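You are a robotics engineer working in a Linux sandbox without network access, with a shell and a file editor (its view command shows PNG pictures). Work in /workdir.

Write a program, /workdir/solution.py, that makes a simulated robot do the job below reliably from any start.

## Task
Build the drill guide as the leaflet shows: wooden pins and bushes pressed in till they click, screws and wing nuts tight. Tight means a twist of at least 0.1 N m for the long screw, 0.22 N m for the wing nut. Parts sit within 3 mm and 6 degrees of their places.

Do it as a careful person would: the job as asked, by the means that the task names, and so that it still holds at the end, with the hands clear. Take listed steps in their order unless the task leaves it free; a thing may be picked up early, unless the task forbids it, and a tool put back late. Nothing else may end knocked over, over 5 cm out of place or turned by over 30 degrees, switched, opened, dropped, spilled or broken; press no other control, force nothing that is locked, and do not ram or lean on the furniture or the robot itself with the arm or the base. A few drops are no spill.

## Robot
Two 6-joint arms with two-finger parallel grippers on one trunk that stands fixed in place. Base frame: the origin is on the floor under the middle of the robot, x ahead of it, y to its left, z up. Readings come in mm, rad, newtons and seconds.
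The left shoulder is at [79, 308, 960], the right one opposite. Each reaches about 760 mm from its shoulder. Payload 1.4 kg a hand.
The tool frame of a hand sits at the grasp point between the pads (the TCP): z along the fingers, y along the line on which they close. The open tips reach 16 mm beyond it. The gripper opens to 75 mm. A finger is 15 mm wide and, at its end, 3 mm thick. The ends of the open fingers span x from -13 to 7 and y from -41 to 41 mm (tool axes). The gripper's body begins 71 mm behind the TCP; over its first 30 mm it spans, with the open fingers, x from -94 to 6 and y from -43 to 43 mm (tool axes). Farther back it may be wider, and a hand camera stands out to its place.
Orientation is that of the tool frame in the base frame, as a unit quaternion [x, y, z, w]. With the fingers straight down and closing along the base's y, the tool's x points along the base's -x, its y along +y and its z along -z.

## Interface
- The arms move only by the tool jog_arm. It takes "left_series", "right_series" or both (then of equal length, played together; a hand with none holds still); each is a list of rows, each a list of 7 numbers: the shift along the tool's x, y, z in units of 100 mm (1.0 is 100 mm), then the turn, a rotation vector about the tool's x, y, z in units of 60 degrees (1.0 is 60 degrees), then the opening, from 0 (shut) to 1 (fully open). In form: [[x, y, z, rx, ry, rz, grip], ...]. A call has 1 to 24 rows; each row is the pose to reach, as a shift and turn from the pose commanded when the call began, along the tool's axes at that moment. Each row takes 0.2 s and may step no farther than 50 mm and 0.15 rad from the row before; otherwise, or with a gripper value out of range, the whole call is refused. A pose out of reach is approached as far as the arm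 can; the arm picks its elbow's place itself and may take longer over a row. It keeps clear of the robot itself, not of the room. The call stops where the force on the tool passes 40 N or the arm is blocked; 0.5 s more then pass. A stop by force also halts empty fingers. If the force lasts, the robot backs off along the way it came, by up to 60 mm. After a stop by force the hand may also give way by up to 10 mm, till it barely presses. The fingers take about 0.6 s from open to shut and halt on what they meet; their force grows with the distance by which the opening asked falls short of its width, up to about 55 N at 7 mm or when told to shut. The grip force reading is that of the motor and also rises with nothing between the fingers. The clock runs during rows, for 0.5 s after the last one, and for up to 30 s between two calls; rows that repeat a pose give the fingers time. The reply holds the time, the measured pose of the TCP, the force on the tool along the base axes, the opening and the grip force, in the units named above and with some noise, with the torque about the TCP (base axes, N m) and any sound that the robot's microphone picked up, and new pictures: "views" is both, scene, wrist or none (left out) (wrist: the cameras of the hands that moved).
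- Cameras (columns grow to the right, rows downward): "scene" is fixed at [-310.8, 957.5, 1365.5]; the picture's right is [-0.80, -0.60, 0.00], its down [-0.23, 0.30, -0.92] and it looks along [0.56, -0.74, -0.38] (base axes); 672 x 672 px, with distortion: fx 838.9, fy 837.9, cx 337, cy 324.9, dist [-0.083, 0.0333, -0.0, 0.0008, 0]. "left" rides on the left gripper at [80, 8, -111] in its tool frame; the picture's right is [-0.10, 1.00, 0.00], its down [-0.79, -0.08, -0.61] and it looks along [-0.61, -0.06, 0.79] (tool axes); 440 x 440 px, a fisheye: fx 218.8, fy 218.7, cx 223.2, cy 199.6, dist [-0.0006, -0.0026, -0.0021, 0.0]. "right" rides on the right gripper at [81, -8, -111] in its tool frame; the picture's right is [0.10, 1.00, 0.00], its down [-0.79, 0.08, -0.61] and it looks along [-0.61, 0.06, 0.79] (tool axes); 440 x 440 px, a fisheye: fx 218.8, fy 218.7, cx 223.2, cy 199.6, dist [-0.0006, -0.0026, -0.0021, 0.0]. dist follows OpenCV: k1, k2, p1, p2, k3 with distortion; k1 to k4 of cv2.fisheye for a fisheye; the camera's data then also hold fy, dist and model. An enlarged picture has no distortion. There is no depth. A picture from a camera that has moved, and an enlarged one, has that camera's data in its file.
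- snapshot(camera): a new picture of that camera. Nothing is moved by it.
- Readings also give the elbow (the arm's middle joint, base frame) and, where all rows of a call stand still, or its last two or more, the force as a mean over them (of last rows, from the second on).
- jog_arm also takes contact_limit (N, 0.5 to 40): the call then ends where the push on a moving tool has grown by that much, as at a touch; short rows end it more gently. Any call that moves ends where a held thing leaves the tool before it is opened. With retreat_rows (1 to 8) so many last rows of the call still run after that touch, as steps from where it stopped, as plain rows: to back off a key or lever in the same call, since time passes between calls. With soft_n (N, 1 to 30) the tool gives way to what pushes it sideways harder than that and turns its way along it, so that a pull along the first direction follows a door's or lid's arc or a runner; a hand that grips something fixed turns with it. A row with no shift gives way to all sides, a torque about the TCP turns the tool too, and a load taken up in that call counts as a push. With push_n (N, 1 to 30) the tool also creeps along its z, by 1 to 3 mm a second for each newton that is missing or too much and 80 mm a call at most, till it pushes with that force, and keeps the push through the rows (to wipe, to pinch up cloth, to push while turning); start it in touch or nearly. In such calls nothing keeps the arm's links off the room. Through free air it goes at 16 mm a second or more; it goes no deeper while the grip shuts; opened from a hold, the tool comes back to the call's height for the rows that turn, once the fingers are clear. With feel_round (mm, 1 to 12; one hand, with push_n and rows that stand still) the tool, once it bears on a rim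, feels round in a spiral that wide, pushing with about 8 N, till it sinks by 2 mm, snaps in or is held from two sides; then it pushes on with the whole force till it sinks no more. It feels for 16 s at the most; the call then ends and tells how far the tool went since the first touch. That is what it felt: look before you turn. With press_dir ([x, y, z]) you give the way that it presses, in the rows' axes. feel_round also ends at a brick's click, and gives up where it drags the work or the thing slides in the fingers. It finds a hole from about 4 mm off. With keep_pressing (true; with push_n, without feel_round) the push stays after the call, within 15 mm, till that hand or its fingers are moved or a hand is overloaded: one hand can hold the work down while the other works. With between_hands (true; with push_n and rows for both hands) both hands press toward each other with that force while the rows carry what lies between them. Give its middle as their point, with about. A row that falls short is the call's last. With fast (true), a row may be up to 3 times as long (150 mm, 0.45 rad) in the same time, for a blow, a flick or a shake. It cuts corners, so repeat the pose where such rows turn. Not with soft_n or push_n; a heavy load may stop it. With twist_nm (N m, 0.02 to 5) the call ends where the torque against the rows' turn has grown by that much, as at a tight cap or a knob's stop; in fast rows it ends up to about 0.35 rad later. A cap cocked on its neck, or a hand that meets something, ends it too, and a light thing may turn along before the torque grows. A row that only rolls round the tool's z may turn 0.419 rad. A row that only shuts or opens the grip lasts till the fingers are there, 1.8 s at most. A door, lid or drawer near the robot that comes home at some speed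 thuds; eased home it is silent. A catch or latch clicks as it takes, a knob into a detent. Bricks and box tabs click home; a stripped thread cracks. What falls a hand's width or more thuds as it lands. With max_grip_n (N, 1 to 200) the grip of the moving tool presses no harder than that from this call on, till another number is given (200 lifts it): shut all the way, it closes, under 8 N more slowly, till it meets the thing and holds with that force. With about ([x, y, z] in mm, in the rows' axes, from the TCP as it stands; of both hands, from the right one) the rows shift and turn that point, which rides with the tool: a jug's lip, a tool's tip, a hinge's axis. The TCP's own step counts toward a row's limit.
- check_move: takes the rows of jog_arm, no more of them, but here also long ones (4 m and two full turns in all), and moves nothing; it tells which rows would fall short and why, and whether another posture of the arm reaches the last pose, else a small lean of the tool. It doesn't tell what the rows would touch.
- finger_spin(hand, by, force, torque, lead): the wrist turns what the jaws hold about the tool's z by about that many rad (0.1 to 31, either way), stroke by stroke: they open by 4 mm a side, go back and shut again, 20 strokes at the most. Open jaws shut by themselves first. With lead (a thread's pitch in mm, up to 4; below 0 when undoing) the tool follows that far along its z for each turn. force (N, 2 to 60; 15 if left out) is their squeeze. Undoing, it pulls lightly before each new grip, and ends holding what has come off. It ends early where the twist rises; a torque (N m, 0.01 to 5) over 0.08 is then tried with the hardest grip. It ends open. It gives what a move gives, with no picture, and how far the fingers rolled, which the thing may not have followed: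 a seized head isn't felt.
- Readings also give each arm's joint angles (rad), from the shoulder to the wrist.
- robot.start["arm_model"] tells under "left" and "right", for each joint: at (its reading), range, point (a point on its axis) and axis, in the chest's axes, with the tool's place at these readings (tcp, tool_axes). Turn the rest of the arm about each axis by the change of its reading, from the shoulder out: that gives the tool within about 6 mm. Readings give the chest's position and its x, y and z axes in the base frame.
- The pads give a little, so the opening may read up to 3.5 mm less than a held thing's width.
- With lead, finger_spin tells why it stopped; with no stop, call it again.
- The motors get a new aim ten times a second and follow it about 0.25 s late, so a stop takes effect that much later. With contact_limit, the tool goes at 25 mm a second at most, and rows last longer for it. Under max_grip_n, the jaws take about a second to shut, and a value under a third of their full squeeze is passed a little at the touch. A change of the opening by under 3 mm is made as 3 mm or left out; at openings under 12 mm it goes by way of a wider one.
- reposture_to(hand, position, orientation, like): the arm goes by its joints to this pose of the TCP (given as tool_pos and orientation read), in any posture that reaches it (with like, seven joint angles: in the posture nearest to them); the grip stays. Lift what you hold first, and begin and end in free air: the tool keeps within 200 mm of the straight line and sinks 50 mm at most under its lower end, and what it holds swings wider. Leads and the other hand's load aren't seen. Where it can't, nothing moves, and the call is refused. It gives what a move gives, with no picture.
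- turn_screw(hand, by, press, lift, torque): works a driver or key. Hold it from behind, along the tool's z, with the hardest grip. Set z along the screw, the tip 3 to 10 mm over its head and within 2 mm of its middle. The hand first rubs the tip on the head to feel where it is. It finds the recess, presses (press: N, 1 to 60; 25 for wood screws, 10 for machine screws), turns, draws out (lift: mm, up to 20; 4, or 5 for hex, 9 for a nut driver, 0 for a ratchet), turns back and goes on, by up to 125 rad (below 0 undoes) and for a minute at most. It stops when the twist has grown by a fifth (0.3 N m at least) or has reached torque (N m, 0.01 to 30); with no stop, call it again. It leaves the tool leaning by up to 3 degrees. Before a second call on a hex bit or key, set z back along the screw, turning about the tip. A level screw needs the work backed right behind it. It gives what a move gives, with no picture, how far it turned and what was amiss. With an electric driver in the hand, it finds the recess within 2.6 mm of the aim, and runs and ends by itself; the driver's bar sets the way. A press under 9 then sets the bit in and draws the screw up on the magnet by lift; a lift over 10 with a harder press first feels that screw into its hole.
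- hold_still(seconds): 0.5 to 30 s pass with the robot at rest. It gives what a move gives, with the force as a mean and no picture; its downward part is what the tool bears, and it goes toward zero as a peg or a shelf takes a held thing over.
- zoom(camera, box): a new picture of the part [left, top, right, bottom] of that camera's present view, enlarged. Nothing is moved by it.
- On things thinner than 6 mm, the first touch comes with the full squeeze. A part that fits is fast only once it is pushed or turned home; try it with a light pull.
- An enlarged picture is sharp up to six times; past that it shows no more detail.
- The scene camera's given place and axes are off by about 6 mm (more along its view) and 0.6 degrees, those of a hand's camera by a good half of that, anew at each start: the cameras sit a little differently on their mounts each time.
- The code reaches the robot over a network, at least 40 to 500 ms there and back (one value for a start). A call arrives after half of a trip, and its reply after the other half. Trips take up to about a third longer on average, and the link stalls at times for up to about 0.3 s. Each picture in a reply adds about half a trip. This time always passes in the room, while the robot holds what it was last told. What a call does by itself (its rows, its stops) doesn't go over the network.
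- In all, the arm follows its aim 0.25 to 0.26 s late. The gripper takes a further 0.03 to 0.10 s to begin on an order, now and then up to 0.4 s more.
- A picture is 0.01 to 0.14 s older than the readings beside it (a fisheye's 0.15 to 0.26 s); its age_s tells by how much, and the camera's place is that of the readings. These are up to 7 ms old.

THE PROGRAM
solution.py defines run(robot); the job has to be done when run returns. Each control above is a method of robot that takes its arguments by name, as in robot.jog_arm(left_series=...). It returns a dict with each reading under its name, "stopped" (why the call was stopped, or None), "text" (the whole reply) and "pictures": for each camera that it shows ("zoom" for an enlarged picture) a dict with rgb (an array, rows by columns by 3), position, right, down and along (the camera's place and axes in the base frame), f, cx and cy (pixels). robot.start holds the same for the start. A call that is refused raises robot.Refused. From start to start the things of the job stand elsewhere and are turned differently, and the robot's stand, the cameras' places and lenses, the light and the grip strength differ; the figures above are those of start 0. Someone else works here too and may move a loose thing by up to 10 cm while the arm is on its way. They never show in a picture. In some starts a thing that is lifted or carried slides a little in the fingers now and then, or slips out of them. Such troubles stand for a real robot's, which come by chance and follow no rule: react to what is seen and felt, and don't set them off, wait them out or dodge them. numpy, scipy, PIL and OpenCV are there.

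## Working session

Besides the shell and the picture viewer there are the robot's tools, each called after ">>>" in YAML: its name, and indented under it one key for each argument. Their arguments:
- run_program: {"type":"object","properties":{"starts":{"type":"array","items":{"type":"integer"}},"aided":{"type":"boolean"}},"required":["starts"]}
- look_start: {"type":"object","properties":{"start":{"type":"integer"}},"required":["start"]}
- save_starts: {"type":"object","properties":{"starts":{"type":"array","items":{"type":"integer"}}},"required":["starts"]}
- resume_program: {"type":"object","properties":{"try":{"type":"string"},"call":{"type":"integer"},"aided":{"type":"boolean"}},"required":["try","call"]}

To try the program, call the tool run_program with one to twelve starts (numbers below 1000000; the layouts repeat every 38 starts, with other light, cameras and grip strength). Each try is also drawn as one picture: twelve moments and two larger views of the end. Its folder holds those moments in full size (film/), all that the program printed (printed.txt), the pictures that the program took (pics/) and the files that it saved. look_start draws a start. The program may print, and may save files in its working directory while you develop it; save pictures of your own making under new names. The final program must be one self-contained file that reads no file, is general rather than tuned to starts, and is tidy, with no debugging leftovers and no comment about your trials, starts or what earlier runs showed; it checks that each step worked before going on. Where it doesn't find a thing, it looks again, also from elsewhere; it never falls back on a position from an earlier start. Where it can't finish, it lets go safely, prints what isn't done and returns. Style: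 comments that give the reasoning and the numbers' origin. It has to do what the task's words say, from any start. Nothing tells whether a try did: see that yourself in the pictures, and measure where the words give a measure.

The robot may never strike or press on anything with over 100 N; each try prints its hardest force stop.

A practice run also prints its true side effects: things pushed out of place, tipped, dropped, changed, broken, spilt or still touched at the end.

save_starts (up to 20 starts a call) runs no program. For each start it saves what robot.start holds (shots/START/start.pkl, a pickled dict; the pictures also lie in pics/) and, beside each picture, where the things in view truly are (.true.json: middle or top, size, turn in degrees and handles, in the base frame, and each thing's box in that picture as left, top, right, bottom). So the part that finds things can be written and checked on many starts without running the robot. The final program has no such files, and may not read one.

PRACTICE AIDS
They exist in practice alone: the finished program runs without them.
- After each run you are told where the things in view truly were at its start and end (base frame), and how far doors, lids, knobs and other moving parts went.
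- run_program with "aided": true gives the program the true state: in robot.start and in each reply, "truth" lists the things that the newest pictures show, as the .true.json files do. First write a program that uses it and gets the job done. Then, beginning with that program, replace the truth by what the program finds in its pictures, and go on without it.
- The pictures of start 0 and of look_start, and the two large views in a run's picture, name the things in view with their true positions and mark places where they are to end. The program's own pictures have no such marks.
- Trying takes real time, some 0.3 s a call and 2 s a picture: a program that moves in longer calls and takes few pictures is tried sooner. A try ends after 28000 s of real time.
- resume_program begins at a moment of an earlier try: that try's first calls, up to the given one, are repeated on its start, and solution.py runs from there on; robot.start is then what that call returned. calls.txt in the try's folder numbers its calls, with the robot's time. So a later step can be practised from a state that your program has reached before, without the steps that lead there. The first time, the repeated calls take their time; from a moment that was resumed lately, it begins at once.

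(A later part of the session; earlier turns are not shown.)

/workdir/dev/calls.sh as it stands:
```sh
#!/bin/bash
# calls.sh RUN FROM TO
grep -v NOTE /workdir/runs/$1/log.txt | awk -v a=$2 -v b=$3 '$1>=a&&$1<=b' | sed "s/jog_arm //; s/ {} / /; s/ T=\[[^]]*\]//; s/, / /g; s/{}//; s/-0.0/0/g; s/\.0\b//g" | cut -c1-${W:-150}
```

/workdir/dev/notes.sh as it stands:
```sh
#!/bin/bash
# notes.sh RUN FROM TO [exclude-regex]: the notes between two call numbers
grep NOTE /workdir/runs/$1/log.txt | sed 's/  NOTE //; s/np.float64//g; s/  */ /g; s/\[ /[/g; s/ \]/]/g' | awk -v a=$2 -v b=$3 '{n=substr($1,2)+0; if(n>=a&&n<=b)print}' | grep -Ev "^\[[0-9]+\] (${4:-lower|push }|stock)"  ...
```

>>> run_program:
  starts: [1,3,6,7,8,9,10,11,12,13,15,19]

```text
start 1: the program ran to its end; ended at 3276 s after 1858 calls; force stops 0; side effects: none; picture: runs/074_start1/film.png
truly, at the start (base frame, mm): guide fence middle [355.0, -112.0, 752.0], turned -90.0 degrees; bush plate middle [285.0, -112.0, 748.0], turned -90.0 degrees; stop block middle [263.0, -304.0, 752.0], turned 74.0 degrees; wide washer middle [375.0, -362.0, 753.0], turned -90.0 degrees; stop block middle [256.0, -367.0, 752.0], turned 109.0 degrees; wide washer middle [375.0, -422.0, 753.0], turned -90.0 degrees; index pin middle [286.0, 70.0, 762.0], turned 119.0 degrees; blue drill bush middle [235.0, 220.0, 752.0], turned -147.0 degrees; red drill bush middle [265.0, 158.0, 752.0], turned 107.0 degrees; blue drill bush middle [332.0, 207.0, 753.0], turned -84.0 degrees; red drill bush middle [465.0, 236.0, 752.0], turned 31.0 degrees; blue drill bush middle [237.0, 305.0, 752.0], turned 131.0 degrees; red drill bush middle [379.0, 158.0, 752.0], turned 106.0 degrees; blue drill bush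 middle [230.0, 162.0, 752.0], turned 78.0 degrees; locating pin middle [425.0, 288.0, 764.0], turned -90.0 degrees; long screw middle [260.0, 34.0, 746.0], turned -19.0 degrees
truly, at the end (base frame, mm): guide fence middle [509.0, -113.0, 773.0], turned -90.0 degrees; bush plate middle [499.0, -112.0, 789.0], turned -90.0 degrees; stop block middle [469.0, 43.0, 773.0], turned 90.0 degrees; wide washer middle [469.0, -268.0, 784.0], turned 8.0 degrees; stop block middle [468.0, -268.0, 773.0], turned -90.0 degrees; wide washer middle [470.0, 42.0, 784.0], turned 22.0 degrees; index pin middle [510.0, -112.0, 804.0], turned 148.0 degrees; blue drill bush middle [487.0, -80.0, 795.0], turned -84.0 degrees; red drill bush middle [486.0, -176.0, 795.0], turned 32.0 degrees; blue drill bush middle [486.0, -144.0, 795.0], turned 4.0 degrees; red drill bush middle [486.0, -112.0, 795.0], turned -36.0 degrees; blue drill bush middle [486.0, -208.0, 795.0], turned -65.0 degrees; red drill bush middle [487.0, -48.0, 795.0], turned 106.0 degrees; blue drill bush middle [487.0, -16.0, 795.0], turned -161.0 degrees; long screw middle [509.0, -193.0, 778.0], turned -42.0 degrees; wing nut middle [469.0, -448.0, 750.0], turned -114.0 degrees
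start 1 /workdir/runs/074_start1
[104] washer to mat True [ 443.7 -478.2  743.1]
[170] TROUBLE the pin is not home
[1295] TROUBLE the stop block is not home
[1520] TROUBLE the right arm was stopped on its way: a pose was out of reach
[1551] TROUBLE the right arm was stopped on its way: a pose was out of reach
[1582] TROUBLE the right arm was stopped on its way: a pose was out of reach
[1611] TROUBLE the right arm was stopped on its way: a pose was out of reach
[1639] TROUBLE the right arm was stopped on its way: a pose was out of reach
[1639] FAILED 17 wing nut
[1669] TROUBLE the right arm was stopped on its way: a pose was out of reach
[1704] TROUBLE the right arm was stopped on its way: a pose was out of reach
[1738] TROUBLE the right arm was stopped on its way: a pose was out of reach
[1771] TROUBLE the right arm was stopped on its way: a pose was out of reach
[1801] TROUBLE the right arm was stopped on its way: a pose was out of reach
[1801] FAILED 18 wing nut
[1858] END t=3276 cpu=315

start 3: the program ran to its end; ended at 4425 s after 2024 calls; force stops 2, the hardest at 50 N; side effects: none; picture: runs/074_start3/film.png
truly, at the start (base frame, mm): guide fence middle [449.0, -36.0, 752.0], turned 92.0 degrees; bush plate middle [385.0, -12.0, 748.0], turned -90.0 degrees; stop block middle [363.0, -418.0, 752.0], turned -135.0 degrees; wide washer middle [475.0, -262.0, 753.0], turned -90.0 degrees; stop block middle [408.0, -252.0, 752.0], turned -101.0 degrees; wide washer middle [475.0, -322.0, 753.0], turned -90.0 degrees; index pin middle [353.0, 220.0, 762.0], turned -94.0 degrees; blue drill bush middle [384.0, 445.0, 741.0], turned -77.0 degrees; red drill bush middle [447.0, 179.0, 752.0], turned 77.0 degrees; blue drill bush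 middle [352.0, 393.0, 752.0], turned -114.0 degrees; red drill bush middle [589.0, 236.0, 752.0], turned 49.0 degrees; blue drill bush middle [573.0, 387.0, 752.0], turned -48.0 degrees; red drill bush middle [332.0, 99.0, 752.0], turned -138.0 degrees; blue drill bush middle [366.0, 332.0, 752.0], turned -34.0 degrees; locating pin middle [525.0, 388.0, 764.0], turned -90.0 degrees; long screw middle [567.0, 272.0, 746.0], turned 174.0 degrees
truly, at the end (base frame, mm): guide fence middle [507.0, -17.0, 773.0], turned 87.0 degrees; bush plate middle [498.0, -17.0, 789.0], turned -94.0 degrees; stop block middle [359.0, -422.0, 760.0], turned -66.0 degrees; wide washer middle [475.0, -262.0, 753.0], turned -90.0 degrees; stop block middle [477.0, 139.0, 773.0], turned -93.0 degrees; wide washer middle [475.0, -322.0, 753.0], turned -90.0 degrees; index pin middle [353.0, 220.0, 762.0], turned -94.0 degrees; blue drill bush middle [482.0, -48.0, 795.0], turned 124.0 degrees; red drill bush middle [480.0, -80.0, 795.0], turned -106.0 degrees; blue drill bush middle [478.0, -112.0, 795.0], turned 113.0 degrees; red drill bush middle [489.0, 48.0, 795.0], turned 12.0 degrees; blue drill bush middle [487.0, 16.0, 795.0], turned 69.0 degrees; red drill bush middle [485.0, -16.0, 795.0], turned -172.0 degrees; blue drill bush middle [491.0, 80.0, 795.0], turned 91.0 degrees; locating pin middle [504.0, -65.0, 783.0], turned -120.0 degrees; long screw middle [567.0, 272.0, 746.0], turned 174.0 degrees
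start 3 /workdir/runs/074_start3
[530] TROUBLE the screw is not in its seat
[573] TROUBLE the screw is not where it was seen
[588] TROUBLE the screw is not where it was seen
[623] TROUBLE the screw is not where it was seen
[649] TROUBLE the screw is not where it was seen
[649] FAILED 4 screw
[697] TROUBLE the screw is not where it was seen
[727] TROUBLE the screw is not where it was seen
[759] TROUBLE the screw is not where it was seen
[824] TROUBLE the screw could not be taken
[834] TROUBLE the screw is not where it was seen
[834] FAILED 5 screw
[897] TROUBLE the left hand was stopped on its way down: stopped in row 2 (left hand): the force on the tool passed its limit at 40 N (the readings are from after the stop); the commanded pose is now the measured one
[1149] TROUBLE the blue bush is not where it was seen
[1488] TROUBLE the blue bush does not sit in the fingers as it was taken
[1732] TROUBLE the stop block is not where it was seen
[1812] TROUBLE the stop block is nowhere to be seen
[1882] TROUBLE no stop block is to be seen
[1952] TROUBLE no stop block is to be seen
[2022] TROUBLE no stop block is to be seen
[2022] FAILED 14 stop block
[2022] CAP
[2024] END t=4424 cpu=405

start 6: the program ran to its end; ended at 3945 s after 2093 calls; force stops 1, the hardest at 45 N; side effects: none; picture: runs/074_start6/film.png
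truly, at the start (base frame, mm): guide fence middle [371.0, -139.0, 752.0], turned 92.0 degrees; bush plate middle [255.0, -93.0, 748.0], turned -90.0 degrees; stop block middle [262.0, -534.0, 752.0], turned 56.0 degrees; wide washer middle [375.0, -362.0, 753.0], turned -90.0 degrees; stop block middle [438.0, -378.0, 752.0], turned 41.0 degrees; wide washer middle [375.0, -422.0, 753.0], turned -90.0 degrees; index pin middle [263.0, 214.0, 750.0], turned 92.0 degrees; blue drill bush middle [343.0, 330.0, 752.0], turned 123.0 degrees; red drill bush middle [231.0, 347.0, 741.0], turned -75.0 degrees; blue drill bush middle [364.0, 140.0, 752.0], turned 17.0 degrees; red drill bush middle [322.0, 114.0, 752.0], turned -156.0 degrees; blue drill bush middle [248.0, 175.0, 752.0], turned 89.0 degrees; red drill bush middle [243.0, 292.0, 752.0], turned -33.0 degrees; blue drill bush middle [481.0, 136.0, 752.0], turned -47.0 degrees; locating pin middle [425.0, 288.0, 764.0], turned -90.0 degrees; long screw middle [496.0, 326.0, 746.0], turned 87.0 degrees
truly, at the end (base frame, mm): guide fence middle [508.0, -113.0, 773.0], turned 90.0 degrees; bush plate middle [498.0, -113.0, 789.0], turned -90.0 degrees; stop block middle [468.0, -268.0, 773.0], turned -91.0 degrees; wide washer middle [468.0, 43.0, 784.0], turned -54.0 degrees; stop block middle [468.0, 42.0, 773.0], turned 90.0 degrees; wide washer middle [467.0, -268.0, 784.0], turned -118.0 degrees; index pin middle [509.0, -113.0, 804.0], turned -125.0 degrees; blue drill bush middle [484.0, -209.0, 795.0], turned 123.0 degrees; red drill bush middle [485.0, -113.0, 795.0], turned -109.0 degrees; blue drill bush middle [485.0, -81.0, 795.0], turned -71.0 degrees; red drill bush middle [486.0, -49.0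, 795.0], turned 143.0 degrees; blue drill bush middle [485.0, -145.0, 795.0], turned 112.0 degrees; red drill bush middle [271.0, 265.0, 752.0], turned -30.0 degrees; blue drill bush middle [486.0, -17.0, 795.0], turned -130.0 degrees; locating pin middle [508.0, -160.0, 773.0], turned -78.0 degrees; wing nut middle [375.0, -526.0, 750.0], turned 120.0 degrees
start 6 /workdir/runs/074_start6
[446] TROUBLE the screw is not home
[466] TROUBLE the screw is not home
[491] TROUBLE the screw is not home
[958] TROUBLE the red bush is not where it was seen
[966] TROUBLE no camera gets a view of the place [374. 262. 753.]
[1172] TROUBLE no camera gets a view of the place [371. 265. 753.]
[1236] TROUBLE no camera gets a view of the place [371. 265. 753.]
[1300] TROUBLE no camera gets a view of the place [371. 265. 753.]
[1364] TROUBLE no camera gets a view of the place [371. 265. 753.]
[1428] TROUBLE no camera gets a view of the place [371. 265. 753.]
[1428] FAILED 11 red bush
[1788] TROUBLE the right arm was stopped on its way: a pose was out of reach
[1821] TROUBLE the right arm was stopped on its way: a pose was out of reach
[1852] TROUBLE the right arm was stopped on its way: a pose was out of reach
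[1883] TROUBLE the right arm was stopped on its way: a pose was out of reach
[1917] TROUBLE the right arm was stopped on its way: a pose was out of reach
[1917] FAILED 17 wing nut
[2009] TROUBLE the wing nut does not show on its stud
[2013] TROUBLE the wing nut does not show on its stud
[2017] TROUBLE the wing nut does not show on its stud
[2021] TROUBLE the wing nut does not show on its stud
[2025] TROUBLE the wing nut does not show on its stud
[2025] FAILED 18 wing nut
[2093] END t=3945 cpu=210

start 7: the program ran to its end; ended at 3470 s after 1993 calls; force stops 0; side effects: none; picture: runs/074_start7/film.png
truly, at the start (base frame, mm): guide fence middle [455.0, -162.0, 752.0], turned -90.0 degrees; bush plate middle [373.0, -232.0, 748.0], turned -77.0 degrees; stop block middle [524.0, -549.0, 752.0], turned -130.0 degrees; wide washer middle [475.0, -412.0, 753.0], turned -90.0 degrees; stop block middle [398.0, -577.0, 752.0], turned 132.0 degrees; wide washer middle [475.0, -472.0, 753.0], turned -90.0 degrees; index pin middle [493.0, 150.0, 762.0], turned -107.0 degrees; blue drill bush middle [374.0, 154.0, 752.0], turned 89.0 degrees; red drill bush middle [414.0, -29.0, 752.0], turned 25.0 degrees; blue drill bush middle [380.0, 17.0, 752.0], turned -76.0 degrees; red drill bush middle [331.0, 123.0, 752.0], turned -141.0 degrees; blue drill bush middle [416.0, 81.0, 752.0], turned 119.0 degrees; red drill bush middle [619.0, 47.0, 752.0], turned 179.0 degrees; blue drill bush middle [590.0, 179.0, 752.0], turned 130.0 degrees; locating pin middle [525.0, 238.0, 764.0], turned -90.0 degrees; long screw middle [385.0, 56.0, 746.0], turned 24.0 degrees
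truly, at the end (base frame, mm): guide fence middle [521.0, -188.0, 773.0], turned -88.0 degrees; bush plate middle [511.0, -188.0, 789.0], turned -88.0 degrees; stop block middle [475.0, -35.0, 773.0], turned -88.0 degrees; wide washer middle [475.0, -34.0, 784.0], turned 113.0 degrees; stop block middle [486.0, -344.0, 773.0], turned 92.0 degrees; wide washer middle [487.0, -344.0, 784.0], turned -157.0 degrees; index pin middle [522.0, -189.0, 804.0], turned 77.0 degrees; blue drill bush middle [499.0, -221.0, 795.0], turned 33.0 degrees; red drill bush middle [498.0, -189.0, 795.0], turned 179.0 degrees; blue drill bush middle [495.0, -93.0, 795.0], turned -125.0 degrees; red drill bush middle [496.0, -125.0, 795.0], turned 164.0 degrees; blue drill bush middle [497.0, -157.0, 795.0], turned 76.0 degrees; red drill bush middle [501.0, -253.0, 795.0], turned 84.0 degrees; blue drill bush middle [502.0, -285.0, 795.0], turned -25.0 degrees; wing nut middle [475.0, -34.0, 795.0], turned -124.0 degrees; long screw middle [518.0, -108.0, 778.0], turned -111.0 degrees
start 7 /workdir/runs/074_start7
[249] washer to mat True [ 593.4 -202.7  743. ]
[836] TROUBLE the red bush is not where it was seen
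[1712] TROUBLE the wing nut does not show on its stud
[1725] TROUBLE the wing nut does not show on its stud
[1757] TROUBLE the wing nut does not show on its stud
[1763] TROUBLE the wing nut does not show on its stud
[1767] TROUBLE the wing nut does not show on its stud
[1767] FAILED 18 wing nut
[1908] TROUBLE the index pin does not go in
[1922] TROUBLE the index pin is not where it was seen
[1993] END t=3470 cpu=158

start 8: the program ran to its end; ended at 4539 s after 2836 calls; force stops 1, the hardest at 40 N; side effects: none; picture: runs/074_start8/film.png
truly, at the start (base frame, mm): guide fence middle [455.0, -62.0, 752.0], turned -90.0 degrees; bush plate middle [385.0, -62.0, 748.0], turned -90.0 degrees; stop block middle [407.0, -230.0, 752.0], turned 6.0 degrees; wide washer middle [475.0, -312.0, 753.0], turned -90.0 degrees; stop block middle [543.0, -352.0, 752.0], turned -175.0 degrees; wide washer middle [475.0, -372.0, 753.0], turned -90.0 degrees; index pin middle [559.0, 339.0, 762.0], turned -134.0 degrees; blue drill bush middle [407.0, 144.0, 752.0], turned -163.0 degrees; red drill bush middle [484.0, 383.0, 752.0], turned -19.0 degrees; blue drill bush middle [598.0, 365.0, 752.0], turned 50.0 degrees; red drill bush middle [365.0, 177.0, 752.0], turned 148.0 degrees; blue drill bush middle [579.0, 230.0, 752.0], turned -58.0 degrees; red drill bush middle [360.0, 121.0, 752.0], turned -108.0 degrees; blue drill bush middle [453.0, 178.0, 752.0], turned 75.0 degrees; locating pin middle [525.0, 338.0, 764.0], turned -90.0 degrees; long screw middle [345.0, 219.0, 746.0], turned 160.0 degrees
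truly, at the end (base frame, mm): guide fence middle [511.0, -86.0, 773.0], turned -89.0 degrees; bush plate middle [501.0, -86.0, 789.0], turned -89.0 degrees; stop block middle [472.0, -240.0, 773.0], turned -89.0 degrees; wide washer middle [459.0, 144.0, 743.0], turned -113.0 degrees; stop block middle [468.0, 69.0, 789.0], turned -89.0 degrees; wide washer middle [475.0, -372.0, 753.0], turned -90.0 degrees; index pin middle [615.0, 295.0, 752.0], turned -180.0 degrees; blue drill bush middle [486.0, 10.0, 795.0], turned 138.0 degrees; red drill bush middle [489.0, -150.0, 795.0], turned -60.0 degrees; blue drill bush middle [490.0, -182.0, 795.0], turned 67.0 degrees; red drill bush middle [488.0, -86.0, 795.0], turned 84.0 degrees; blue drill bush middle [489.0, -118.0, 795.0], turned -116.0 degrees; red drill bush middle [487.0, -22.0, 795.0], turned 120.0 degrees; blue drill bush middle [488.0, -54.0, 795.0], turned -26.0 degrees; wing nut middle [555.0, -476.0, 750.0], turned -165.0 degrees; long screw middle [509.0, -5.0, 778.0], turned 22.0 degrees
start 8 /workdir/runs/074_start8
[653] TROUBLE the screw is not home
[751] TROUBLE the board is not where it was seen
[860] TROUBLE the screw could not be taken
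[1605] TROUBLE the stop block is not home
[1628] TROUBLE the stop block is not home
[1630] TROUBLE the stop block is not where it was seen
[1667] TROUBLE the stop block is not home
[1688] TROUBLE the stop block is not home
[1688] FAILED 13 stop block
[1999] TROUBLE the washer could not be taken
[2016] TROUBLE the washer has slipped out of the fingers
[2268] TROUBLE the washer could not be taken
[2518] TROUBLE the washer could not be taken
[2835] TROUBLE the washer could not be taken
[2835] FAILED 15 washer
[2835] CAP
[2836] END t=4539 cpu=205

start 9: the program ran to its end; ended at 3291 s after 1934 calls; force stops 0; side effects: none; picture: runs/074_start9/film.png
truly, at the start (base frame, mm): guide fence middle [455.0, -162.0, 752.0], turned -90.0 degrees; bush plate middle [385.0, -162.0, 748.0], turned -90.0 degrees; stop block middle [364.0, -406.0, 752.0], turned 34.0 degrees; wide washer middle [475.0, -412.0, 753.0], turned -90.0 degrees; stop block middle [482.0, -529.0, 752.0], turned -177.0 degrees; wide washer middle [475.0, -472.0, 753.0], turned -90.0 degrees; index pin middle [580.0, 258.0, 762.0], turned 155.0 degrees; blue drill bush middle [377.0, -21.0, 752.0], turned 109.0 degrees; red drill bush middle [340.0, 64.0, 752.0], turned -58.0 degrees; blue drill bush middle [330.0, -50.0, 752.0], turned -88.0 degrees; red drill bush middle [573.0, 141.0, 752.0], turned -131.0 degrees; blue drill bush middle [334.0, -15.0, 752.0], turned -7.0 degrees; red drill bush middle [597.0, 195.0, 752.0], turned -86.0 degrees; blue drill bush middle [337.0, 196.0, 752.0], turned 121.0 degrees; locating pin middle [525.0, 238.0, 764.0], turned -90.0 degrees; long screw middle [566.0, 193.0, 746.0], turned 99.0 degrees
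truly, at the end (base frame, mm): guide fence middle [509.0, -191.0, 773.0], turned -90.0 degrees; bush plate middle [499.0, -192.0, 789.0], turned -90.0 degrees; stop block middle [470.0, -36.0, 773.0], turned 89.0 degrees; wide washer middle [470.0, -36.0, 784.0], turned -27.0 degrees; stop block middle [468.0, -347.0, 773.0], turned -90.0 degrees; wide washer middle [467.0, -346.0, 784.0], turned -53.0 degrees; index pin middle [510.0, -191.0, 804.0], turned -141.0 degrees; blue drill bush middle [487.0, -96.0, 795.0], turned 139.0 degrees; red drill bush middle [486.0, -128.0, 795.0], turned -130.0 degrees; blue drill bush middle [486.0, -224.0, 795.0], turned 14.0 degrees; red drill bush middle [486.0, -192.0, 795.0], turned -139.0 degrees; blue drill bush middle [486.0, -160.0, 795.0], turned 45.0 degrees; red drill bush middle [486.0, -256.0, 795.0], turned 138.0 degrees; blue drill bush middle [486.0, -288.0, 795.0], turned 74.0 degrees; long screw middle [509.0, -111.0, 778.0], turned -81.0 degrees; wing nut middle [470.0, -36.0, 795.0], turned -146.0 degrees
start 9 /workdir/runs/074_start9
[1754] TROUBLE the wing nut does not show on its stud
[1787] TROUBLE the wing nut does not show on its stud
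[1795] TROUBLE the wing nut does not show on its stud
[1799] TROUBLE the wing nut does not show on its stud
[1803] TROUBLE the wing nut does not show on its stud
[1803] FAILED 18 wing nut
[1831] TROUBLE the index pin is not where it was seen
[1934] END t=3291 cpu=157

start 10: the program ran to its end; ended at 3589 s after 2074 calls; force stops 0; side effects: none; picture: runs/074_start10/film.png
truly, at the start (base frame, mm): guide fence middle [405.0, -162.0, 752.0], turned -90.0 degrees; bush plate middle [335.0, -162.0, 748.0], turned -90.0 degrees; stop block middle [385.0, -563.0, 752.0], turned -154.0 degrees; wide washer middle [425.0, -412.0, 753.0], turned -90.0 degrees; stop block middle [350.0, -383.0, 752.0], turned 123.0 degrees; wide washer middle [425.0, -472.0, 753.0], turned -90.0 degrees; index pin middle [421.0, 252.0, 762.0], turned 31.0 degrees; blue drill bush middle [289.0, 5.0, 752.0], turned 27.0 degrees; red drill bush middle [313.0, 91.0, 752.0], turned 79.0 degrees; blue drill bush middle [506.0, 125.0, 752.0], turned -43.0 degrees; red drill bush middle [412.0, 48.0, 752.0], turned 16.0 degrees; blue drill bush middle [280.0, 251.0, 752.0], turned 30.0 degrees; red drill bush middle [323.0, 133.0, 750.0], turned -75.0 degrees; blue drill bush middle [521.0, 55.0, 752.0], turned -140.0 degrees; locating pin middle [475.0, 238.0, 764.0], turned -90.0 degrees; long screw middle [536.0, 176.0, 746.0], turned 102.0 degrees
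truly, at the end (base frame, mm): guide fence middle [497.0, -192.0, 773.0], turned -90.0 degrees; bush plate middle [487.0, -192.0, 789.0], turned -90.0 degrees; stop block middle [458.0, -348.0, 773.0], turned -90.0 degrees; wide washer middle [456.0, -37.0, 784.0], turned -22.0 degrees; stop block middle [455.0, -38.0, 773.0], turned 89.0 degrees; wide washer middle [458.0, -347.0, 784.0], turned -22.0 degrees; index pin middle [498.0, -192.0, 804.0], turned -40.0 degrees; blue drill bush middle [475.0, -224.0, 795.0], turned 113.0 degrees; red drill bush middle [474.0, -192.0, 795.0], turned 81.0 degrees; blue drill bush middle [474.0, -160.0, 795.0], turned -44.0 degrees; red drill bush middle [474.0, -128.0, 795.0], turned 51.0 degrees; blue drill bush middle [475.0, -288.0, 795.0], turned -42.0 degrees; red drill bush middle [475.0, -256.0, 795.0], turned 20.0 degrees; blue drill bush middle [474.0, -96.0, 795.0], turned -173.0 degrees; wing nut middle [459.0, -348.0, 795.0], turned -170.0 degrees; wing nut middle [455.0, -38.0, 795.0], turned -139.0 degrees
start 10 /workdir/runs/074_start10
[520] TROUBLE the screw is not in its seat
[582] TROUBLE the screw could not be taken
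[625] TROUBLE the screw could not be taken
[676] TROUBLE the screw is not where it was seen
[1907] TROUBLE the wing nut does not show on its stud
[2074] END t=3589 cpu=323

start 11: the program ran to its end; ended at 3053 s after 1993 calls; force stops 0; side effects: none; picture: runs/074_start11/film.png
truly, at the start (base frame, mm): guide fence middle [417.0, -27.0, 752.0], turned 88.0 degrees; bush plate middle [335.0, -12.0, 748.0], turned -90.0 degrees; stop block middle [292.0, -269.0, 752.0], turned -174.0 degrees; wide washer middle [425.0, -262.0, 753.0], turned -90.0 degrees; stop block middle [358.0, -431.0, 752.0], turned 18.0 degrees; wide washer middle [425.0, -322.0, 753.0], turned -90.0 degrees; index pin middle [435.0, 202.0, 762.0], turned -47.0 degrees; blue drill bush middle [362.0, 445.0, 741.0], turned -11.0 degrees; red drill bush middle [415.0, 245.0, 752.0], turned -78.0 degrees; blue drill bush middle [294.0, 434.0, 752.0], turned -155.0 degrees; red drill bush middle [286.0, 301.0, 752.0], turned -16.0 degrees; blue drill bush middle [516.0, 354.0, 752.0], turned 163.0 degrees; red drill bush middle [373.0, 160.0, 752.0], turned 18.0 degrees; blue drill bush middle [287.0, 179.0, 752.0], turned -95.0 degrees; locating pin middle [475.0, 388.0, 764.0], turned -90.0 degrees; long screw middle [585.0, 204.0, 746.0], turned 61.0 degrees
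truly, at the end (base frame, mm): guide fence middle [488.0, -20.0, 773.0], turned 90.0 degrees; bush plate middle [478.0, -20.0, 789.0], turned -91.0 degrees; stop block middle [447.0, -175.0, 773.0], turned 90.0 degrees; wide washer middle [449.0, 136.0, 764.0], turned -83.0 degrees; stop block middle [358.0, -431.0, 752.0], turned 18.0 degrees; wide washer middle [446.0, -175.0, 784.0], turned -91.0 degrees; index pin middle [489.0, -20.0, 804.0], turned -85.0 degrees; blue drill bush middle [464.0, -52.0, 795.0], turned -166.0 degrees; red drill bush middle [465.0, -20.0, 795.0], turned -159.0 degrees; blue drill bush middle [463.0, -116.0, 795.0], turned 52.0 degrees; red drill bush middle [464.0, -84.0, 795.0], turned 3.0 degrees; blue drill bush middle [466.0, 12.0, 795.0], turned -62.0 degrees; red drill bush middle [466.0, 44.0, 795.0], turned 115.0 degrees; blue drill bush middle [467.0, 76.0, 795.0], turned 16.0 degrees; locating pin middle [488.0, -68.0, 773.0], turned 134.0 degrees; long screw middle [585.0, 205.0, 746.0], turned 61.0 degrees
start 11 /workdir/runs/074_start11
[428] TROUBLE no hand gets the screw at [631. 103. 747.] to its seat
[656] TROUBLE no hand gets the screw at [631. 103. 747.] to its seat
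[656] TROUBLE no hand gets the screw at [631. 103. 747.] to its seat
[656] TROUBLE no hand gets the screw at [631. 103. 747.] to its seat
[656] TROUBLE no hand gets the screw at [631. 103. 747.] to its seat
[656] TROUBLE no hand gets the screw at [631. 103. 747.] to its seat
[656] FAILED 5 screw
[1168] TROUBLE the left arm was stopped on its way: a pose was out of reach
[1174] TROUBLE the left arm was stopped on its way: a pose was out of reach
[1180] TROUBLE the left arm was stopped on its way: a pose was out of reach
[1186] TROUBLE the left arm was stopped on its way: a pose was out of reach
[1192] TROUBLE the left arm was stopped on its way: a pose was out of reach
[1192] FAILED 13 stop block
[1275] TROUBLE the washer is not in its seat
[1325] TROUBLE the washer is not in its seat
[1415] TROUBLE the washer is not in its seat
[1526] TROUBLE the washer is not in its seat
[1576] TROUBLE the washer is not in its seat
[1576] FAILED 15 washer
[1842] TROUBLE the wing nut does not sit in the fingers as it was taken
[1907] TROUBLE the wing nut does not show on its stud
[1919] TROUBLE the wing nut does not show on its stud
[1935] TROUBLE the wing nut does not show on its stud
[1949] TROUBLE the wing nut does not show on its stud
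[1949] FAILED 18 wing nut
[1993] END t=3053 cpu=177

start 12: the program ran to its end; ended at 1459 s after 1069 calls; force stops 2, the hardest at 45 N; side effects: none; picture: runs/074_start12/film.png
truly, at the start (base frame, mm): guide fence middle [505.0, -12.0, 752.0], turned -90.0 degrees; bush plate middle [435.0, -12.0, 748.0], turned -90.0 degrees; stop block middle [606.0, -267.0, 752.0], turned -106.0 degrees; wide washer middle [525.0, -262.0, 753.0], turned -90.0 degrees; stop block middle [584.0, -389.0, 752.0], turned 7.0 degrees; wide washer middle [525.0, -322.0, 753.0], turned -90.0 degrees; index pin middle [413.0, 317.0, 762.0], turned -99.0 degrees; blue drill bush middle [616.0, 400.0, 752.0], turned 110.0 degrees; red drill bush middle [517.0, 417.0, 752.0], turned -165.0 degrees; blue drill bush middle [447.0, 139.0, 752.0], turned -135.0 degrees; red drill bush middle [533.0, 234.0, 752.0], turned 34.0 degrees; blue drill bush middle [419.0, 182.0, 752.0], turned 119.0 degrees; red drill bush middle [380.0, 121.0, 752.0], turned 46.0 degrees; blue drill bush middle [429.0, 437.0, 752.0], turned 52.0 degrees; locating pin middle [575.0, 388.0, 764.0], turned -90.0 degrees; long screw middle [417.0, 371.0, 746.0], turned 82.0 degrees
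truly, at the end (base frame, mm): guide fence middle [505.0, -12.0, 752.0], turned -90.0 degrees; bush plate middle [435.0, -12.0, 748.0], turned -90.0 degrees; stop block middle [606.0, -267.0, 752.0], turned -106.0 degrees; wide washer middle [525.0, -262.0, 753.0], turned -90.0 degrees; stop block middle [584.0, -389.0, 752.0], turned 7.0 degrees; wide washer middle [525.0, -322.0, 753.0], turned -90.0 degrees; index pin middle [413.0, 317.0, 762.0], turned -99.0 degrees; blue drill bush middle [616.0, 400.0, 752.0], turned 110.0 degrees; red drill bush middle [517.0, 417.0, 752.0], turned -165.0 degrees; blue drill bush middle [447.0, 139.0, 752.0], turned -135.0 degrees; red drill bush middle [533.0, 234.0, 752.0], turned 34.0 degrees; blue drill bush middle [419.0, 182.0, 752.0], turned 119.0 degrees; red drill bush middle [380.0, 121.0, 752.0], turned 46.0 degrees; blue drill bush middle [429.0, 437.0, 752.0], turned 52.0 degrees; locating pin middle [587.0, 122.0, 785.0], turned -121.0 degrees; long screw middle [417.0, 371.0, 746.0], turned 82.0 degrees
start 12 /workdir/runs/074_start12
[157] TROUBLE the pin is not home
[189] TROUBLE the pin is not home
[374] TROUBLE the pin does not go in
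[529] TROUBLE the pin does not go in
[717] TROUBLE the pin does not go in
[883] TROUBLE the pin does not go in
[1055] TROUBLE the pin does not go in
[1055] FAILED 1 pin
[1069] END t=1459 cpu=104

start 13: the program ran to its end; ended at 4456 s after 3112 calls; force stops 0; side effects: none; picture: runs/074_start13/film.png
truly, at the start (base frame, mm): guide fence middle [555.0, -12.0, 752.0], turned -90.0 degrees; bush plate middle [485.0, -12.0, 748.0], turned -90.0 degrees; stop block middle [637.0, -374.0, 752.0], turned 11.0 degrees; wide washer middle [575.0, -262.0, 753.0], turned -90.0 degrees; stop block middle [506.0, -260.0, 752.0], turned -24.0 degrees; wide washer middle [575.0, -322.0, 753.0], turned -90.0 degrees; index pin middle [451.0, 301.0, 762.0], turned -125.0 degrees; blue drill bush middle [502.0, 430.0, 752.0], turned -27.0 degrees; red drill bush middle [484.0, 220.0, 752.0], turned 158.0 degrees; blue drill bush middle [432.0, 343.0, 752.0], turned 126.0 degrees; red drill bush middle [654.0, 382.0, 752.0], turned 76.0 degrees; blue drill bush middle [441.0, 154.0, 752.0], turned 117.0 degrees; red drill bush middle [550.0, 251.0, 752.0], turned 155.0 degrees; blue drill bush middle [533.0, 340.0, 753.0], turned -111.0 degrees; locating pin middle [625.0, 388.0, 764.0], turned -90.0 degrees; long screw middle [689.0, 347.0, 746.0], turned -20.0 degrees
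truly, at the end (base frame, mm): guide fence middle [527.0, -10.0, 773.0], turned -109.0 degrees; bush plate middle [518.0, -7.0, 789.0], turned -109.0 degrees; stop block middle [439.0, -143.0, 773.0], turned -108.0 degrees; wide washer middle [563.0, -100.0, 743.0], turned -68.0 degrees; stop block middle [539.0, 150.0, 773.0], turned -109.0 degrees; wide washer middle [575.0, -322.0, 753.0], turned -90.0 degrees; index pin middle [451.0, 301.0, 762.0], turned -125.0 degrees; blue drill bush middle [496.0, -33.0, 795.0], turned -139.0 degrees; red drill bush middle [527.0, 58.0, 795.0], turned 52.0 degrees; blue drill bush middle [537.0, 88.0, 795.0], turned 177.0 degrees; red drill bush middle [485.0, -63.0, 795.0], turned 101.0 degrees; blue drill bush middle [516.0, 28.0, 795.0], turned 102.0 degrees; red drill bush middle [506.0, -3.0, 795.0], turned 140.0 degrees; blue drill bush middle [475.0, -93.0, 795.0], turned -29.0 degrees; long screw middle [501.0, -86.0, 783.0], turned 41.0 degrees; wing nut middle [458.0, -400.0, 750.0], turned 179.0 degrees
start 13 /workdir/runs/074_start13
[801] TROUBLE the screw is not home
[819] TROUBLE the screw is not home
[837] TROUBLE the screw is not home
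[844] TROUBLE the screw is not in its seat
[912] TROUBLE the screw could not be taken
[912] FAILED 5 screw
[1272] TROUBLE the red bush does not sit in the fingers as it was taken
[1376] TROUBLE the blue bush is not where it was seen
[1483] TROUBLE the red bush does not sit in the fingers as it was taken
[1525] TROUBLE the board is not where it was seen
[1566] TROUBLE the red bush does not sit in the fingers as it was taken
[2264] TROUBLE the washer could not be taken
[2542] TROUBLE the washer could not be taken
[2821] TROUBLE the washer could not be taken
[3110] TROUBLE the washer could not be taken
[3110] CAP
[3112] END t=4456 cpu=242

start 15: the program ran to its end; ended at 4328 s after 2282 calls; force stops 2, the hardest at 46 N; side effects: none; picture: runs/074_start15/film.png
truly, at the start (base frame, mm): guide fence middle [355.0, -62.0, 752.0], turned -90.0 degrees; bush plate middle [273.0, -30.0, 748.0], turned 94.0 degrees; stop block middle [264.0, -307.0, 752.0], turned 116.0 degrees; wide washer middle [375.0, -312.0, 753.0], turned -90.0 degrees; stop block middle [506.0, -340.0, 752.0], turned 98.0 degrees; wide washer middle [375.0, -372.0, 753.0], turned -90.0 degrees; index pin middle [498.0, 268.0, 762.0], turned 178.0 degrees; blue drill bush middle [285.0, 184.0, 752.0], turned -93.0 degrees; red drill bush middle [323.0, 385.0, 752.0], turned -17.0 degrees; blue drill bush middle [263.0, 269.0, 752.0], turned 65.0 degrees; red drill bush middle [471.0, 212.0, 752.0], turned 66.0 degrees; blue drill bush middle [487.0, 318.0, 752.0], turned -57.0 degrees; red drill bush middle [412.0, 370.0, 752.0], turned 123.0 degrees; blue drill bush middle [345.0, 199.0, 752.0], turned 94.0 degrees; locating pin middle [425.0, 338.0, 764.0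], turned -90.0 degrees; long screw middle [276.0, 378.0, 746.0], turned 134.0 degrees
truly, at the end (base frame, mm): guide fence middle [509.0, -63.0, 773.0], turned -92.0 degrees; bush plate middle [499.0, -63.0, 789.0], turned -91.0 degrees; stop block middle [464.0, -217.0, 773.0], turned 88.0 degrees; wide washer middle [464.0, -217.0, 784.0], turned -159.0 degrees; stop block middle [474.0, 93.0, 773.0], turned 88.0 degrees; wide washer middle [475.0, 93.0, 784.0], turned -70.0 degrees; index pin middle [498.0, 268.0, 762.0], turned 178.0 degrees; blue drill bush middle [251.0, 120.0, 750.0], turned -55.0 degrees; red drill bush middle [485.0, -127.0, 795.0], turned -153.0 degrees; blue drill bush middle [486.0, -95.0, 795.0], turned 106.0 degrees; red drill bush middle [488.0, 1.0, 795.0], turned 13.0 degrees; blue drill bush middle [487.0, -31.0, 795.0], turned -15.0 degrees; red drill bush middle [486.0, -63.0, 796.0], turned 141.0 degrees; blue drill bush middle [489.0, 33.0, 795.0], turned -25.0 degrees; long screw middle [507.0, -143.0, 778.0], turned -139.0 degrees; wing nut middle [285.0, -402.0, 750.0], turned 105.0 degrees
start 15 /workdir/runs/074_start15
[99] washer to mat True [ 467.4 -502.5  743.1]
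[205] TROUBLE the pin is not home
[211] TROUBLE the pin is not in its seat
[261] TROUBLE the pin is not home
[290] TROUBLE the pin is not home
[555] TROUBLE the screw is not home
[571] TROUBLE the screw is not home
[617] TROUBLE the screw is not home
[736] TROUBLE the board is not where it was seen
[1024] TROUBLE the blue bush is not where it was seen
[1034] TROUBLE no camera gets a view of the place [347.  63. 752.]
[1253] TROUBLE the red bush is not in its seat
[1277] TROUBLE no camera gets a view of the place [ 397. -343.  753.]
[1293] TROUBLE the board is not where it was seen
[1324] TROUBLE the red bush touches sooner than it could as it was taken
[1370] TROUBLE the red bush touches sooner than it could as it was taken
[1370] FAILED 9 red bush
[1568] TROUBLE no camera gets a view of the place [347.  66. 753.]
[1632] TROUBLE no camera gets a view of the place [349.  66. 753.]
[1696] TROUBLE no camera gets a view of the place [351.  70. 751.]
[1760] TROUBLE no camera gets a view of the place [351.  70. 751.]
[1824] TROUBLE no camera gets a view of the place [351.  70. 751.]
[1824] FAILED 12 blue bush
[2065] TROUBLE the right arm was stopped on its way: a pose was out of reach
[2098] TROUBLE the right arm was stopped on its way: a pose was out of reach
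[2280] CAP
[2282] END t=4328 cpu=210

start 19: the program ran to its end; ended at 4280 s after 2147 calls; force stops 0; side effects: none; picture: runs/074_start19/film.png
truly, at the start (base frame, mm): guide fence middle [355.0, -12.0, 752.0], turned -90.0 degrees; bush plate middle [254.0, -203.0, 748.0], turned 88.0 degrees; stop block middle [405.0, -390.0, 752.0], turned 21.0 degrees; wide washer middle [375.0, -262.0, 753.0], turned -90.0 degrees; stop block middle [485.0, -408.0, 752.0], turned 44.0 degrees; wide washer middle [375.0, -322.0, 753.0], turned -90.0 degrees; index pin middle [284.0, 325.0, 762.0], turned 98.0 degrees; blue drill bush middle [432.0, 451.0, 740.0], turned 143.0 degrees; red drill bush middle [382.0, 213.0, 752.0], turned -47.0 degrees; blue drill bush middle [249.0, 138.0, 752.0], turned -104.0 degrees; red drill bush middle [240.0, 399.0, 752.0], turned -38.0 degrees; blue drill bush middle [344.0, 206.0, 752.0], turned 30.0 degrees; red drill bush middle [245.0, 184.0, 752.0], turned -117.0 degrees; blue drill bush middle [248.0, 335.0, 752.0], turned 6.0 degrees; locating pin middle [425.0, 388.0, 764.0], turned -90.0 degrees; long screw middle [236.0, 258.0, 746.0], turned 28.0 degrees
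truly, at the end (base frame, mm): guide fence middle [493.0, -16.0, 773.0], turned -91.0 degrees; bush plate middle [483.0, -16.0, 789.0], turned -91.0 degrees; stop block middle [454.0, 140.0, 773.0], turned 91.0 degrees; wide washer middle [375.0, -261.0, 753.0], turned -83.0 degrees; stop block middle [451.0, -171.0, 773.0], turned 89.0 degrees; wide washer middle [456.0, 140.0, 784.0], turned -43.0 degrees; index pin middle [495.0, -16.0, 804.0], turned 159.0 degrees; blue drill bush middle [469.0, -112.0, 795.0], turned 144.0 degrees; red drill bush middle [472.0, 48.0, 795.0], turned -60.0 degrees; blue drill bush middle [471.0, 16.0, 795.0], turned -44.0 degrees; red drill bush middle [469.0, -80.0, 795.0], turned -172.0 degrees; blue drill bush middle [472.0, 80.0, 795.0], turned -40.0 degrees; red drill bush middle [470.0, -16.0, 795.0], turned 177.0 degrees; blue drill bush middle [470.0, -48.0, 795.0], turned 56.0 degrees; locating pin middle [493.0, -64.0, 773.0], turned -137.0 degrees; long screw middle [492.0, -95.0, 778.0], turned 112.0 degrees
start 19 /workdir/runs/074_start19
[1034] TROUBLE the blue bush does not go in
[1391] TROUBLE the washer has slipped out of the fingers
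[1440] TROUBLE the washer could not be taken
[1626] TROUBLE the washer is not where it was seen
[1649] TROUBLE the washer is not where it was seen
[1681] TROUBLE the washer is not where it was seen
[1702] TROUBLE the washer is not where it was seen
[1762] TROUBLE the washer could not be taken
[1762] FAILED 16 washer
[1848] TROUBLE the right arm was stopped on its way: a pose was out of reach
[1875] TROUBLE the right arm was stopped on its way: a pose was out of reach
[1906] TROUBLE the right arm was stopped on its way: a pose was out of reach
[1937] TROUBLE the right arm was stopped on its way: a pose was out of reach
[1969] TROUBLE the right arm was stopped on its way: a pose was out of reach
[1969] FAILED 17 wing nut
[2003] TROUBLE the left arm was stopped on its way: a pose was out of reach
[2084] TROUBLE the wing nut does not show on its stud
[2097] TROUBLE the wing nut does not show on its stud
[2102] TROUBLE the wing nut does not show on its stud
[2106] TROUBLE the wing nut does not show on its stud
[2106] FAILED 18 wing nut
[2147] END t=4280 cpu=403
```

```bash
cd /workdir; cp -r src /tmp/src_bak_074; python dev/stats.py 074 | grep -v felt | cut -c1-330; dev/calls.sh 074_start1 1490 1525 | cut -c1-200; dev/notes.sh 074_start1 1480 1552 | cut -c1-140
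```

```text
pin hops/part [1, 1, 1, 2, 2, 1, 1, 2, 1, 6, 1, 1, 2, 1, 1, 3, 1, 1, 2, 2, 1, 1, 1] 
   time [188, 109, 377, 129, 310, 92, 213, 476, 81, 438, 70, 163, 123, 527, 107, 160, 116, 411, 123, 460, 133, 476, 130] 
   miss at failed [-0.1 -0. ] [1.5 1.3] at good [-0.2 -0.2] [0.5 0.6]
fence hops/part [1, 1, 3, 1, 3, 1, 1, 1, 1, 4, 3] 
   time [45, 45, 79, 57, 95, 49, 50, 49, 53, 91, 73] 
   miss at failed [-0.2  0.1] [0.7 0.9] at good [-0.3 -0.4] [0.7 0.5]
plate hops/part [1, 1, 1, 1, 2, 1, 1, 1, 1, 1, 1] 
   time [46, 46, 37, 41, 76, 55, 45, 49, 41, 38, 45] 
   miss at failed [ 0.6 -0.8] [0. 0.] at good [-0.6 -0. ] [0.4 0.4]
screw hops/part [1, 1, 1, 2, 9, 1, 1, 3, 4, 1, 1, 8, 1, 2, 1, 1, 1, 1] 
   time [300, 339, 815, 388, 423, 388, 495, 490, 375, 355, 486, 444, 355, 313, 369, 599, 369, 347] 
   miss at failed [-0.1 -0.1] [1.  0.9] at good [-0.5  0. ] [0.7 0.9]
bush hops/part [1, 1, 1, 1, 1, 3, 6, 1, 2, 2, 1, 1, 3, 2, 1, 1, 1, 3, 8, 2, 2, 2, 2, 9, 10, 1, 2, 10, 1, 1, 6, 8, 1, 1, 1, 7, 2, 13, 2, 2, 3, 1, 2, 1, 8, 1, 1, 1, 1, 1, 1, 1, 1, 1, 2, 1, 1, 1, 1, 1, 1, 3, 6, 1, 1, 1, 1, 1, 1, 2, 4, 1, 1, 1] 
   time [121, 100, 132, 96, 338, 91, 176, 71, 80, 124, 68, 70, 125, 93, 86, 65, 73, 106, 163, 93, 97, 511, 75, 165, 231, 113, 309, 243, 72, 79, 217, 538, 70, 99, 84, 164, 112, 296, 112, 118, 1473, 88, 112, 102, 236, 210, 295, 171, 71, 71, 196, 80, 859, 70, 241, 72, 70, 89, 87, 133, 72, 105, 154, 74, 90, 117, 137, 70, 68, 90, 165
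   miss at failed [-0.1  0. ] [1. 1.] at good [-0.  -0.1] [0.9 0.8]
stop block hops/part [1, 1, 2, 1, 1, 2, 2, 2, 1, 4, 2, 9, 2, 1, 1, 1, 4, 1, 1] 
   time [142, 104, 60, 47, 104, 108, 104, 813, 69, 136, 79, 209, 68, 117, 78, 83, 299, 51, 58] 
   miss at failed [0.5 0. ] [1.  0.7] at good [-0.6 -0.2] [0.7 0.5]
washer hops/part [4, 1, 1, 1, 8, 2, 2, 2, 8, 1, 1, 1, 1, 2] 
   time [88, 73, 78, 55, 561, 123, 70, 401, 140, 55, 105, 56, 53, 65] 
   miss at failed [ 0.4 -0. ] [0.9 0.9] at good [-0.9 -0.1] [0.9 0.4]
index pin hops/part [2, 5, 3, 2, 3, 14, 4] 
   time [631, 135, 321, 1401, 642, 598, 440] 
   miss at failed [ 0.1 -0.1] [1.6 1.2] at good [ 0.5 -0.4] [0.8 0.9]
wing nut hops/part [1, 2, 1, 1, 1, 1] 
   time [299, 315, 282, 446, 314, 330] 
   miss at failed [-0.2 -0.3] [0.6 0.3] at good  
[150, 163, 153, 172, 152, 159, 149, 192, 162, 173, 166, 167]
1490 r n=2 [0.2 0.3 3 -0.1 -0.1 0 0] -> t=2624.6 p=[474.7 -262.6 813.9] F=[-1.3 -1.3 -0.1] w=21.1/53.7 {"right joints allow a turn about the tool's z 
1491 r n=2 [0.2 0.4 3 -0.1 -0.1 0 0] -> t=2625.7 p=[474.9 -261.7 810.9] F=[-3.3 -0.6 0.6] w=21.1/53.1 {"right joints allow a turn about the tool's z o
1492 r n=2 [0.2 -0.2 3 0 -0.1 0 0] -> t=2626.8 p=[476.9 -261.8 810] F=[1.7 0.4 2.2] w=21.1/53.9 {"right joints allow a turn about the tool's z of": [1
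1493 r n=4 [-0.5 -4.5 -8.2 -0.3 0.1 0 0] -> t=2628.2 p=[471.7 -267 811.1] F=[2.2 0.3 -0.4] w=21.1/53.1 {"right joints allow a turn about the tool's z 
1494 zoom r
1495 r n=3 [-1.6 -0.5 0.3 0.1 -0.3 0 0] -> t=2629.7 p=[473.5 -267.6 812.1] F=[-0.9 0.6 -0.9] w=21.1/53.5 {"right joints allow a turn about the tool's 
1496 r n=2 [0.6 -0.4 2.9 0.1 0 0 0] -> t=2630.7 p=[474 -267.1 810.9] F=[3.5 0.7 0.6] w=21.1/53.5 {"right joints allow a turn about the tool's z of": [
1497 r n=2 [0.9 -0.8 2.9 0.2 0.1 0 0] -> t=2631.7 p=[474.1 -267.8 809.3] F=[0.5 0.5 0.6] w=21.1/53.2 {"right joints allow a turn about the tool's z of
1498 r n=2 [1 -0.4 2.8 0.1 0.1 0 0] -> t=2632.8 p=[473.7 -268 807.2] F=[0.1 0 0.5] w=21.1/53.6 {"right joints allow a turn about the tool's z of": [1.
1499 r n=2 [1 -0.2 4 0 0 0 0] -> t=2633.8 p=[472.7 -269 803.3] F=[-1 0 0.3] w=21.1/53.5 {"right joints allow a turn about the tool's z of": [1.745 -2.
1500 zoom r
1501 r n=3 [0 0 0 0 0 0 33.1] -> t=2635.4 p=[474.1 -268.7 803.2] F=[0.7 1.1 0.3] w=33/0 {"right joints allow a turn about the tool's z of": [1.745 -2.
1502 r n=8 [-5.7 1.7 -26.2 -0.3 -0.2 -0.1 33.1] -> t=2637.7 p=[472.1 -268.3 823] F=[0.7 0 -1.5] w=33/0 {"right joints allow a turn about the tool's z 
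1503 zoom r
1504 r n=19 [-38.6 -101.9 43.5 27 -14.4 80.5 33.5] -> t=2643.9 p=[491.6 -376.4 795.1] F=[-0.6 -0.2 0.5] w=33/0 {"right joints allow a turn about the t
1505 zoom r
1506 r n=6 [7 -0.4 16.4 -0.3 -1 0.2 33.5] -> t=2646.3 p=[491.8 -378.7 776.4] F=[0.3 -0.8 1.3] w=33/0.1 {"right joints allow a turn about the tool's z 
1507 r n=3 [-0.9 -0.2 0.5 0 -0.2 0 33.5] -> t=2647.6 p=[491.5 -379.7 775.9] F=[-1 0.4 0.1] w=33/0.1 {"right joints allow a turn about the tool's z of"
1508 r n=2 [1.3 -0.2 2.7 0 0 0 33.5] -> t=2648.6 p=[490.9 -378.9 773] F=[-0.1 0.3 0.8] w=33/0.1 {"right joints allow a turn about the tool's z of": [0
1509 r n=2 [0.9 0.3 2.9 -0.1 -0.1 0.1 33.5] -> t=2649.6 p=[492 -379.3 768.9] F=[-4.4 0.7 0.8] w=33/0 {"right joints allow a turn about the tool's z of
1510 r n=3 [0 0 0 0 0 0 5.5] -> t=2651.1 p=[491.6 -380.2 768.3] F=[-0.5 0.2 0.9] w=9.2/27 {"right joints allow a turn about the tool's z of": [0.349 -
1511 r n=3 [0 0 0 0 0 0 0] -> t=2652.3 p=[491.6 -380.4 768.2] F=[-1.7 0.4 1.7] w=9.2/54.8 {"right joints allow a turn about the tool's z of": [0.349 -
1512 r n=10 [-13.8 1.7 -28.6 0.1 0.3 0 0] -> t=2655 p=[489.8 -379.9 792.9] F=[-0.5 -0.5 -0.8] w=9.2/54.8 {"right joints allow a turn about the tool's 
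1513 r n=24 [131 -55.3 -142.3 -29 -16.4 -72 0] -> t=2660.8 p=[468.5 -191.7 860.2] F=[3.4 1 0.4] w=9.2/54.6 {"right joints allow a turn about the tool'
1514 r n=24 [130.8 84.2 -164.5 -11.3 -48.4 -86 0] -> t=2666.3 p=[322 -22.6 888.5] F=[0.2 3.5 -0.3] w=9.2/55.1 {"right joints allow a turn about the to
1515 r n=11 [14.2 106.9 48 0.7 -1.9 -3.1 0] -> t=2668.3 p=[312.5 -15.7 810.4] F=[-1.5 -0.3 4.4] w=9.2/55.1 {'right hand out of reach approached as far
1516 reposture_to r n=0  {'hand': 'right' 'position': [312.5 -15.7 810.4] 'orientation': [0.615 -0.591 0.295 -0.43] 'like': [1.241 0.592 0 2.403 -0.63
1517 r n=5 [4.3 32.6 17.2 0.3 -0.4 0 0] -> t=2670 p=[312.2 -15.4 810.2] F=[-0.1 0.3 0.3] w=9.2/54.9 {'right hand out of reach approached as far as the
1518 reposture_to r n=0  {'hand': 'right' 'position': [312.2 -15.4 810.2] 'orientation': [0.616 -0.59 0.295 -0.43] 'like': [1.241 0.593 0 2.403 -0.639
1519 r n=5 [4.7 32.4 17.5 0.3 -0.3 0 0] -> t=2671.8 p=[312 -15.2 810.2] F=[-0.8 0.6 0.8] w=9.2/54.9 {'right hand out of reach approached as far as the
1520 reposture_to r n=0  {'hand': 'right' 'position': [312 -15.2 810.2] 'orientation': [0.616 -0.59 0.295 -0.43] 'like': [1.243 0.593 0 2.403 -0.639 2
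1521 r n=11 [-4.7 -32.7 -16.8 0 0.1 -0.1 0] -> t=2675.4 p=[312.5 -17.6 844.8] F=[0.4 0 -1.7] w=9.2/55.8 {"right joints allow a turn about the tool's z
1522 r n=24 [136.8 25.5 28.2 -61.1 -19.1 -4.7 0] -> t=2680.9 p=[339.7 -142.8 789.9] F=[0 1.2 -2.7] w=9.2/55.1 {"right joints allow a turn about the to
1523 r n=7 [9.8 10.4 9.8 -2.5 -8.2 2 0] -> t=2683 p=[336.3 -150.8 780.1] F=[-0.3 0 0.9] w=9.2/55.6 {"right joints allow a turn about the tool's z of":
1524 zoom r
1525 r n=5 [4.5 0.4 2.4 0.7 1 0.6 0] -> t=2684.9 p=[334.9 -152.8 775.4] F=[0.3 0.8 -0.5] w=9.2/54.4 {"right joints allow a turn about the tool's z of"
[1483] grip 21.10 24 [0.4 -0.2 0.5] [-1. 0.7 0.3]
[1487] in hand washer 0.85 [-1.8 0.5 1.6] [0.2 0.7 0.1] #241
[1487] work washer 0.61 [1.8 -1.5 0.] -0.09 #242
[1492] felt -1.09 2.30
[1494] in hand washer 0.83 [0. -0. 0.] [0. 0.2 0.1] #243
[1494] work washer 0.73 [0.7 -0.2 0.] -0.50 #244
[1499] hop [-1.2 -1. -7.2] 7.15 [0. 0. 0.] [0.5 0. -0.]
[1500] pushed [-1.2 -1. -7.2] 7.15 #245
[1503] work washer 0.47 [-1.3 0.8 0.] -0.40 #246
[1503] high washer 0.81 [-0.3 -0.5 1.2] #247
[1503] DONE 16 washer t=2638 cpu=284
[1503] plan wing nut [583.8 -380.4 749.9] 90 [(28.0, 'r', 54, True), (9.2, 'r', 27, False)]
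[1505] look wing nut 0.74 [0.2 -1.4 0.2] 90.33 #248
[1511] grip 9.20 11.50 [0.7 0.5 0.2] [-0.7 -0.2 1.1]
[1520] TROUBLE the right arm was stopped on its way: a pose was out of reach
[1524] in hand wing nut 0.78 [-0.8 2.9 -1.6] [0.7 -0.6 1.] #249
[1531] plan wing nut [440.6 -151.5 750.1] 90 [(9.1, 'r', 27, False)]
[1533] look wing nut 0.74 [1.9 -1.5 0.6] 90.84 #250
[1543] grip 9.20 11.50 [-0.1 -0. 0.3] [0.2 0.8 1.4]
[1551] TROUBLE the right arm was stopped on its way: a pose was out of reach
```

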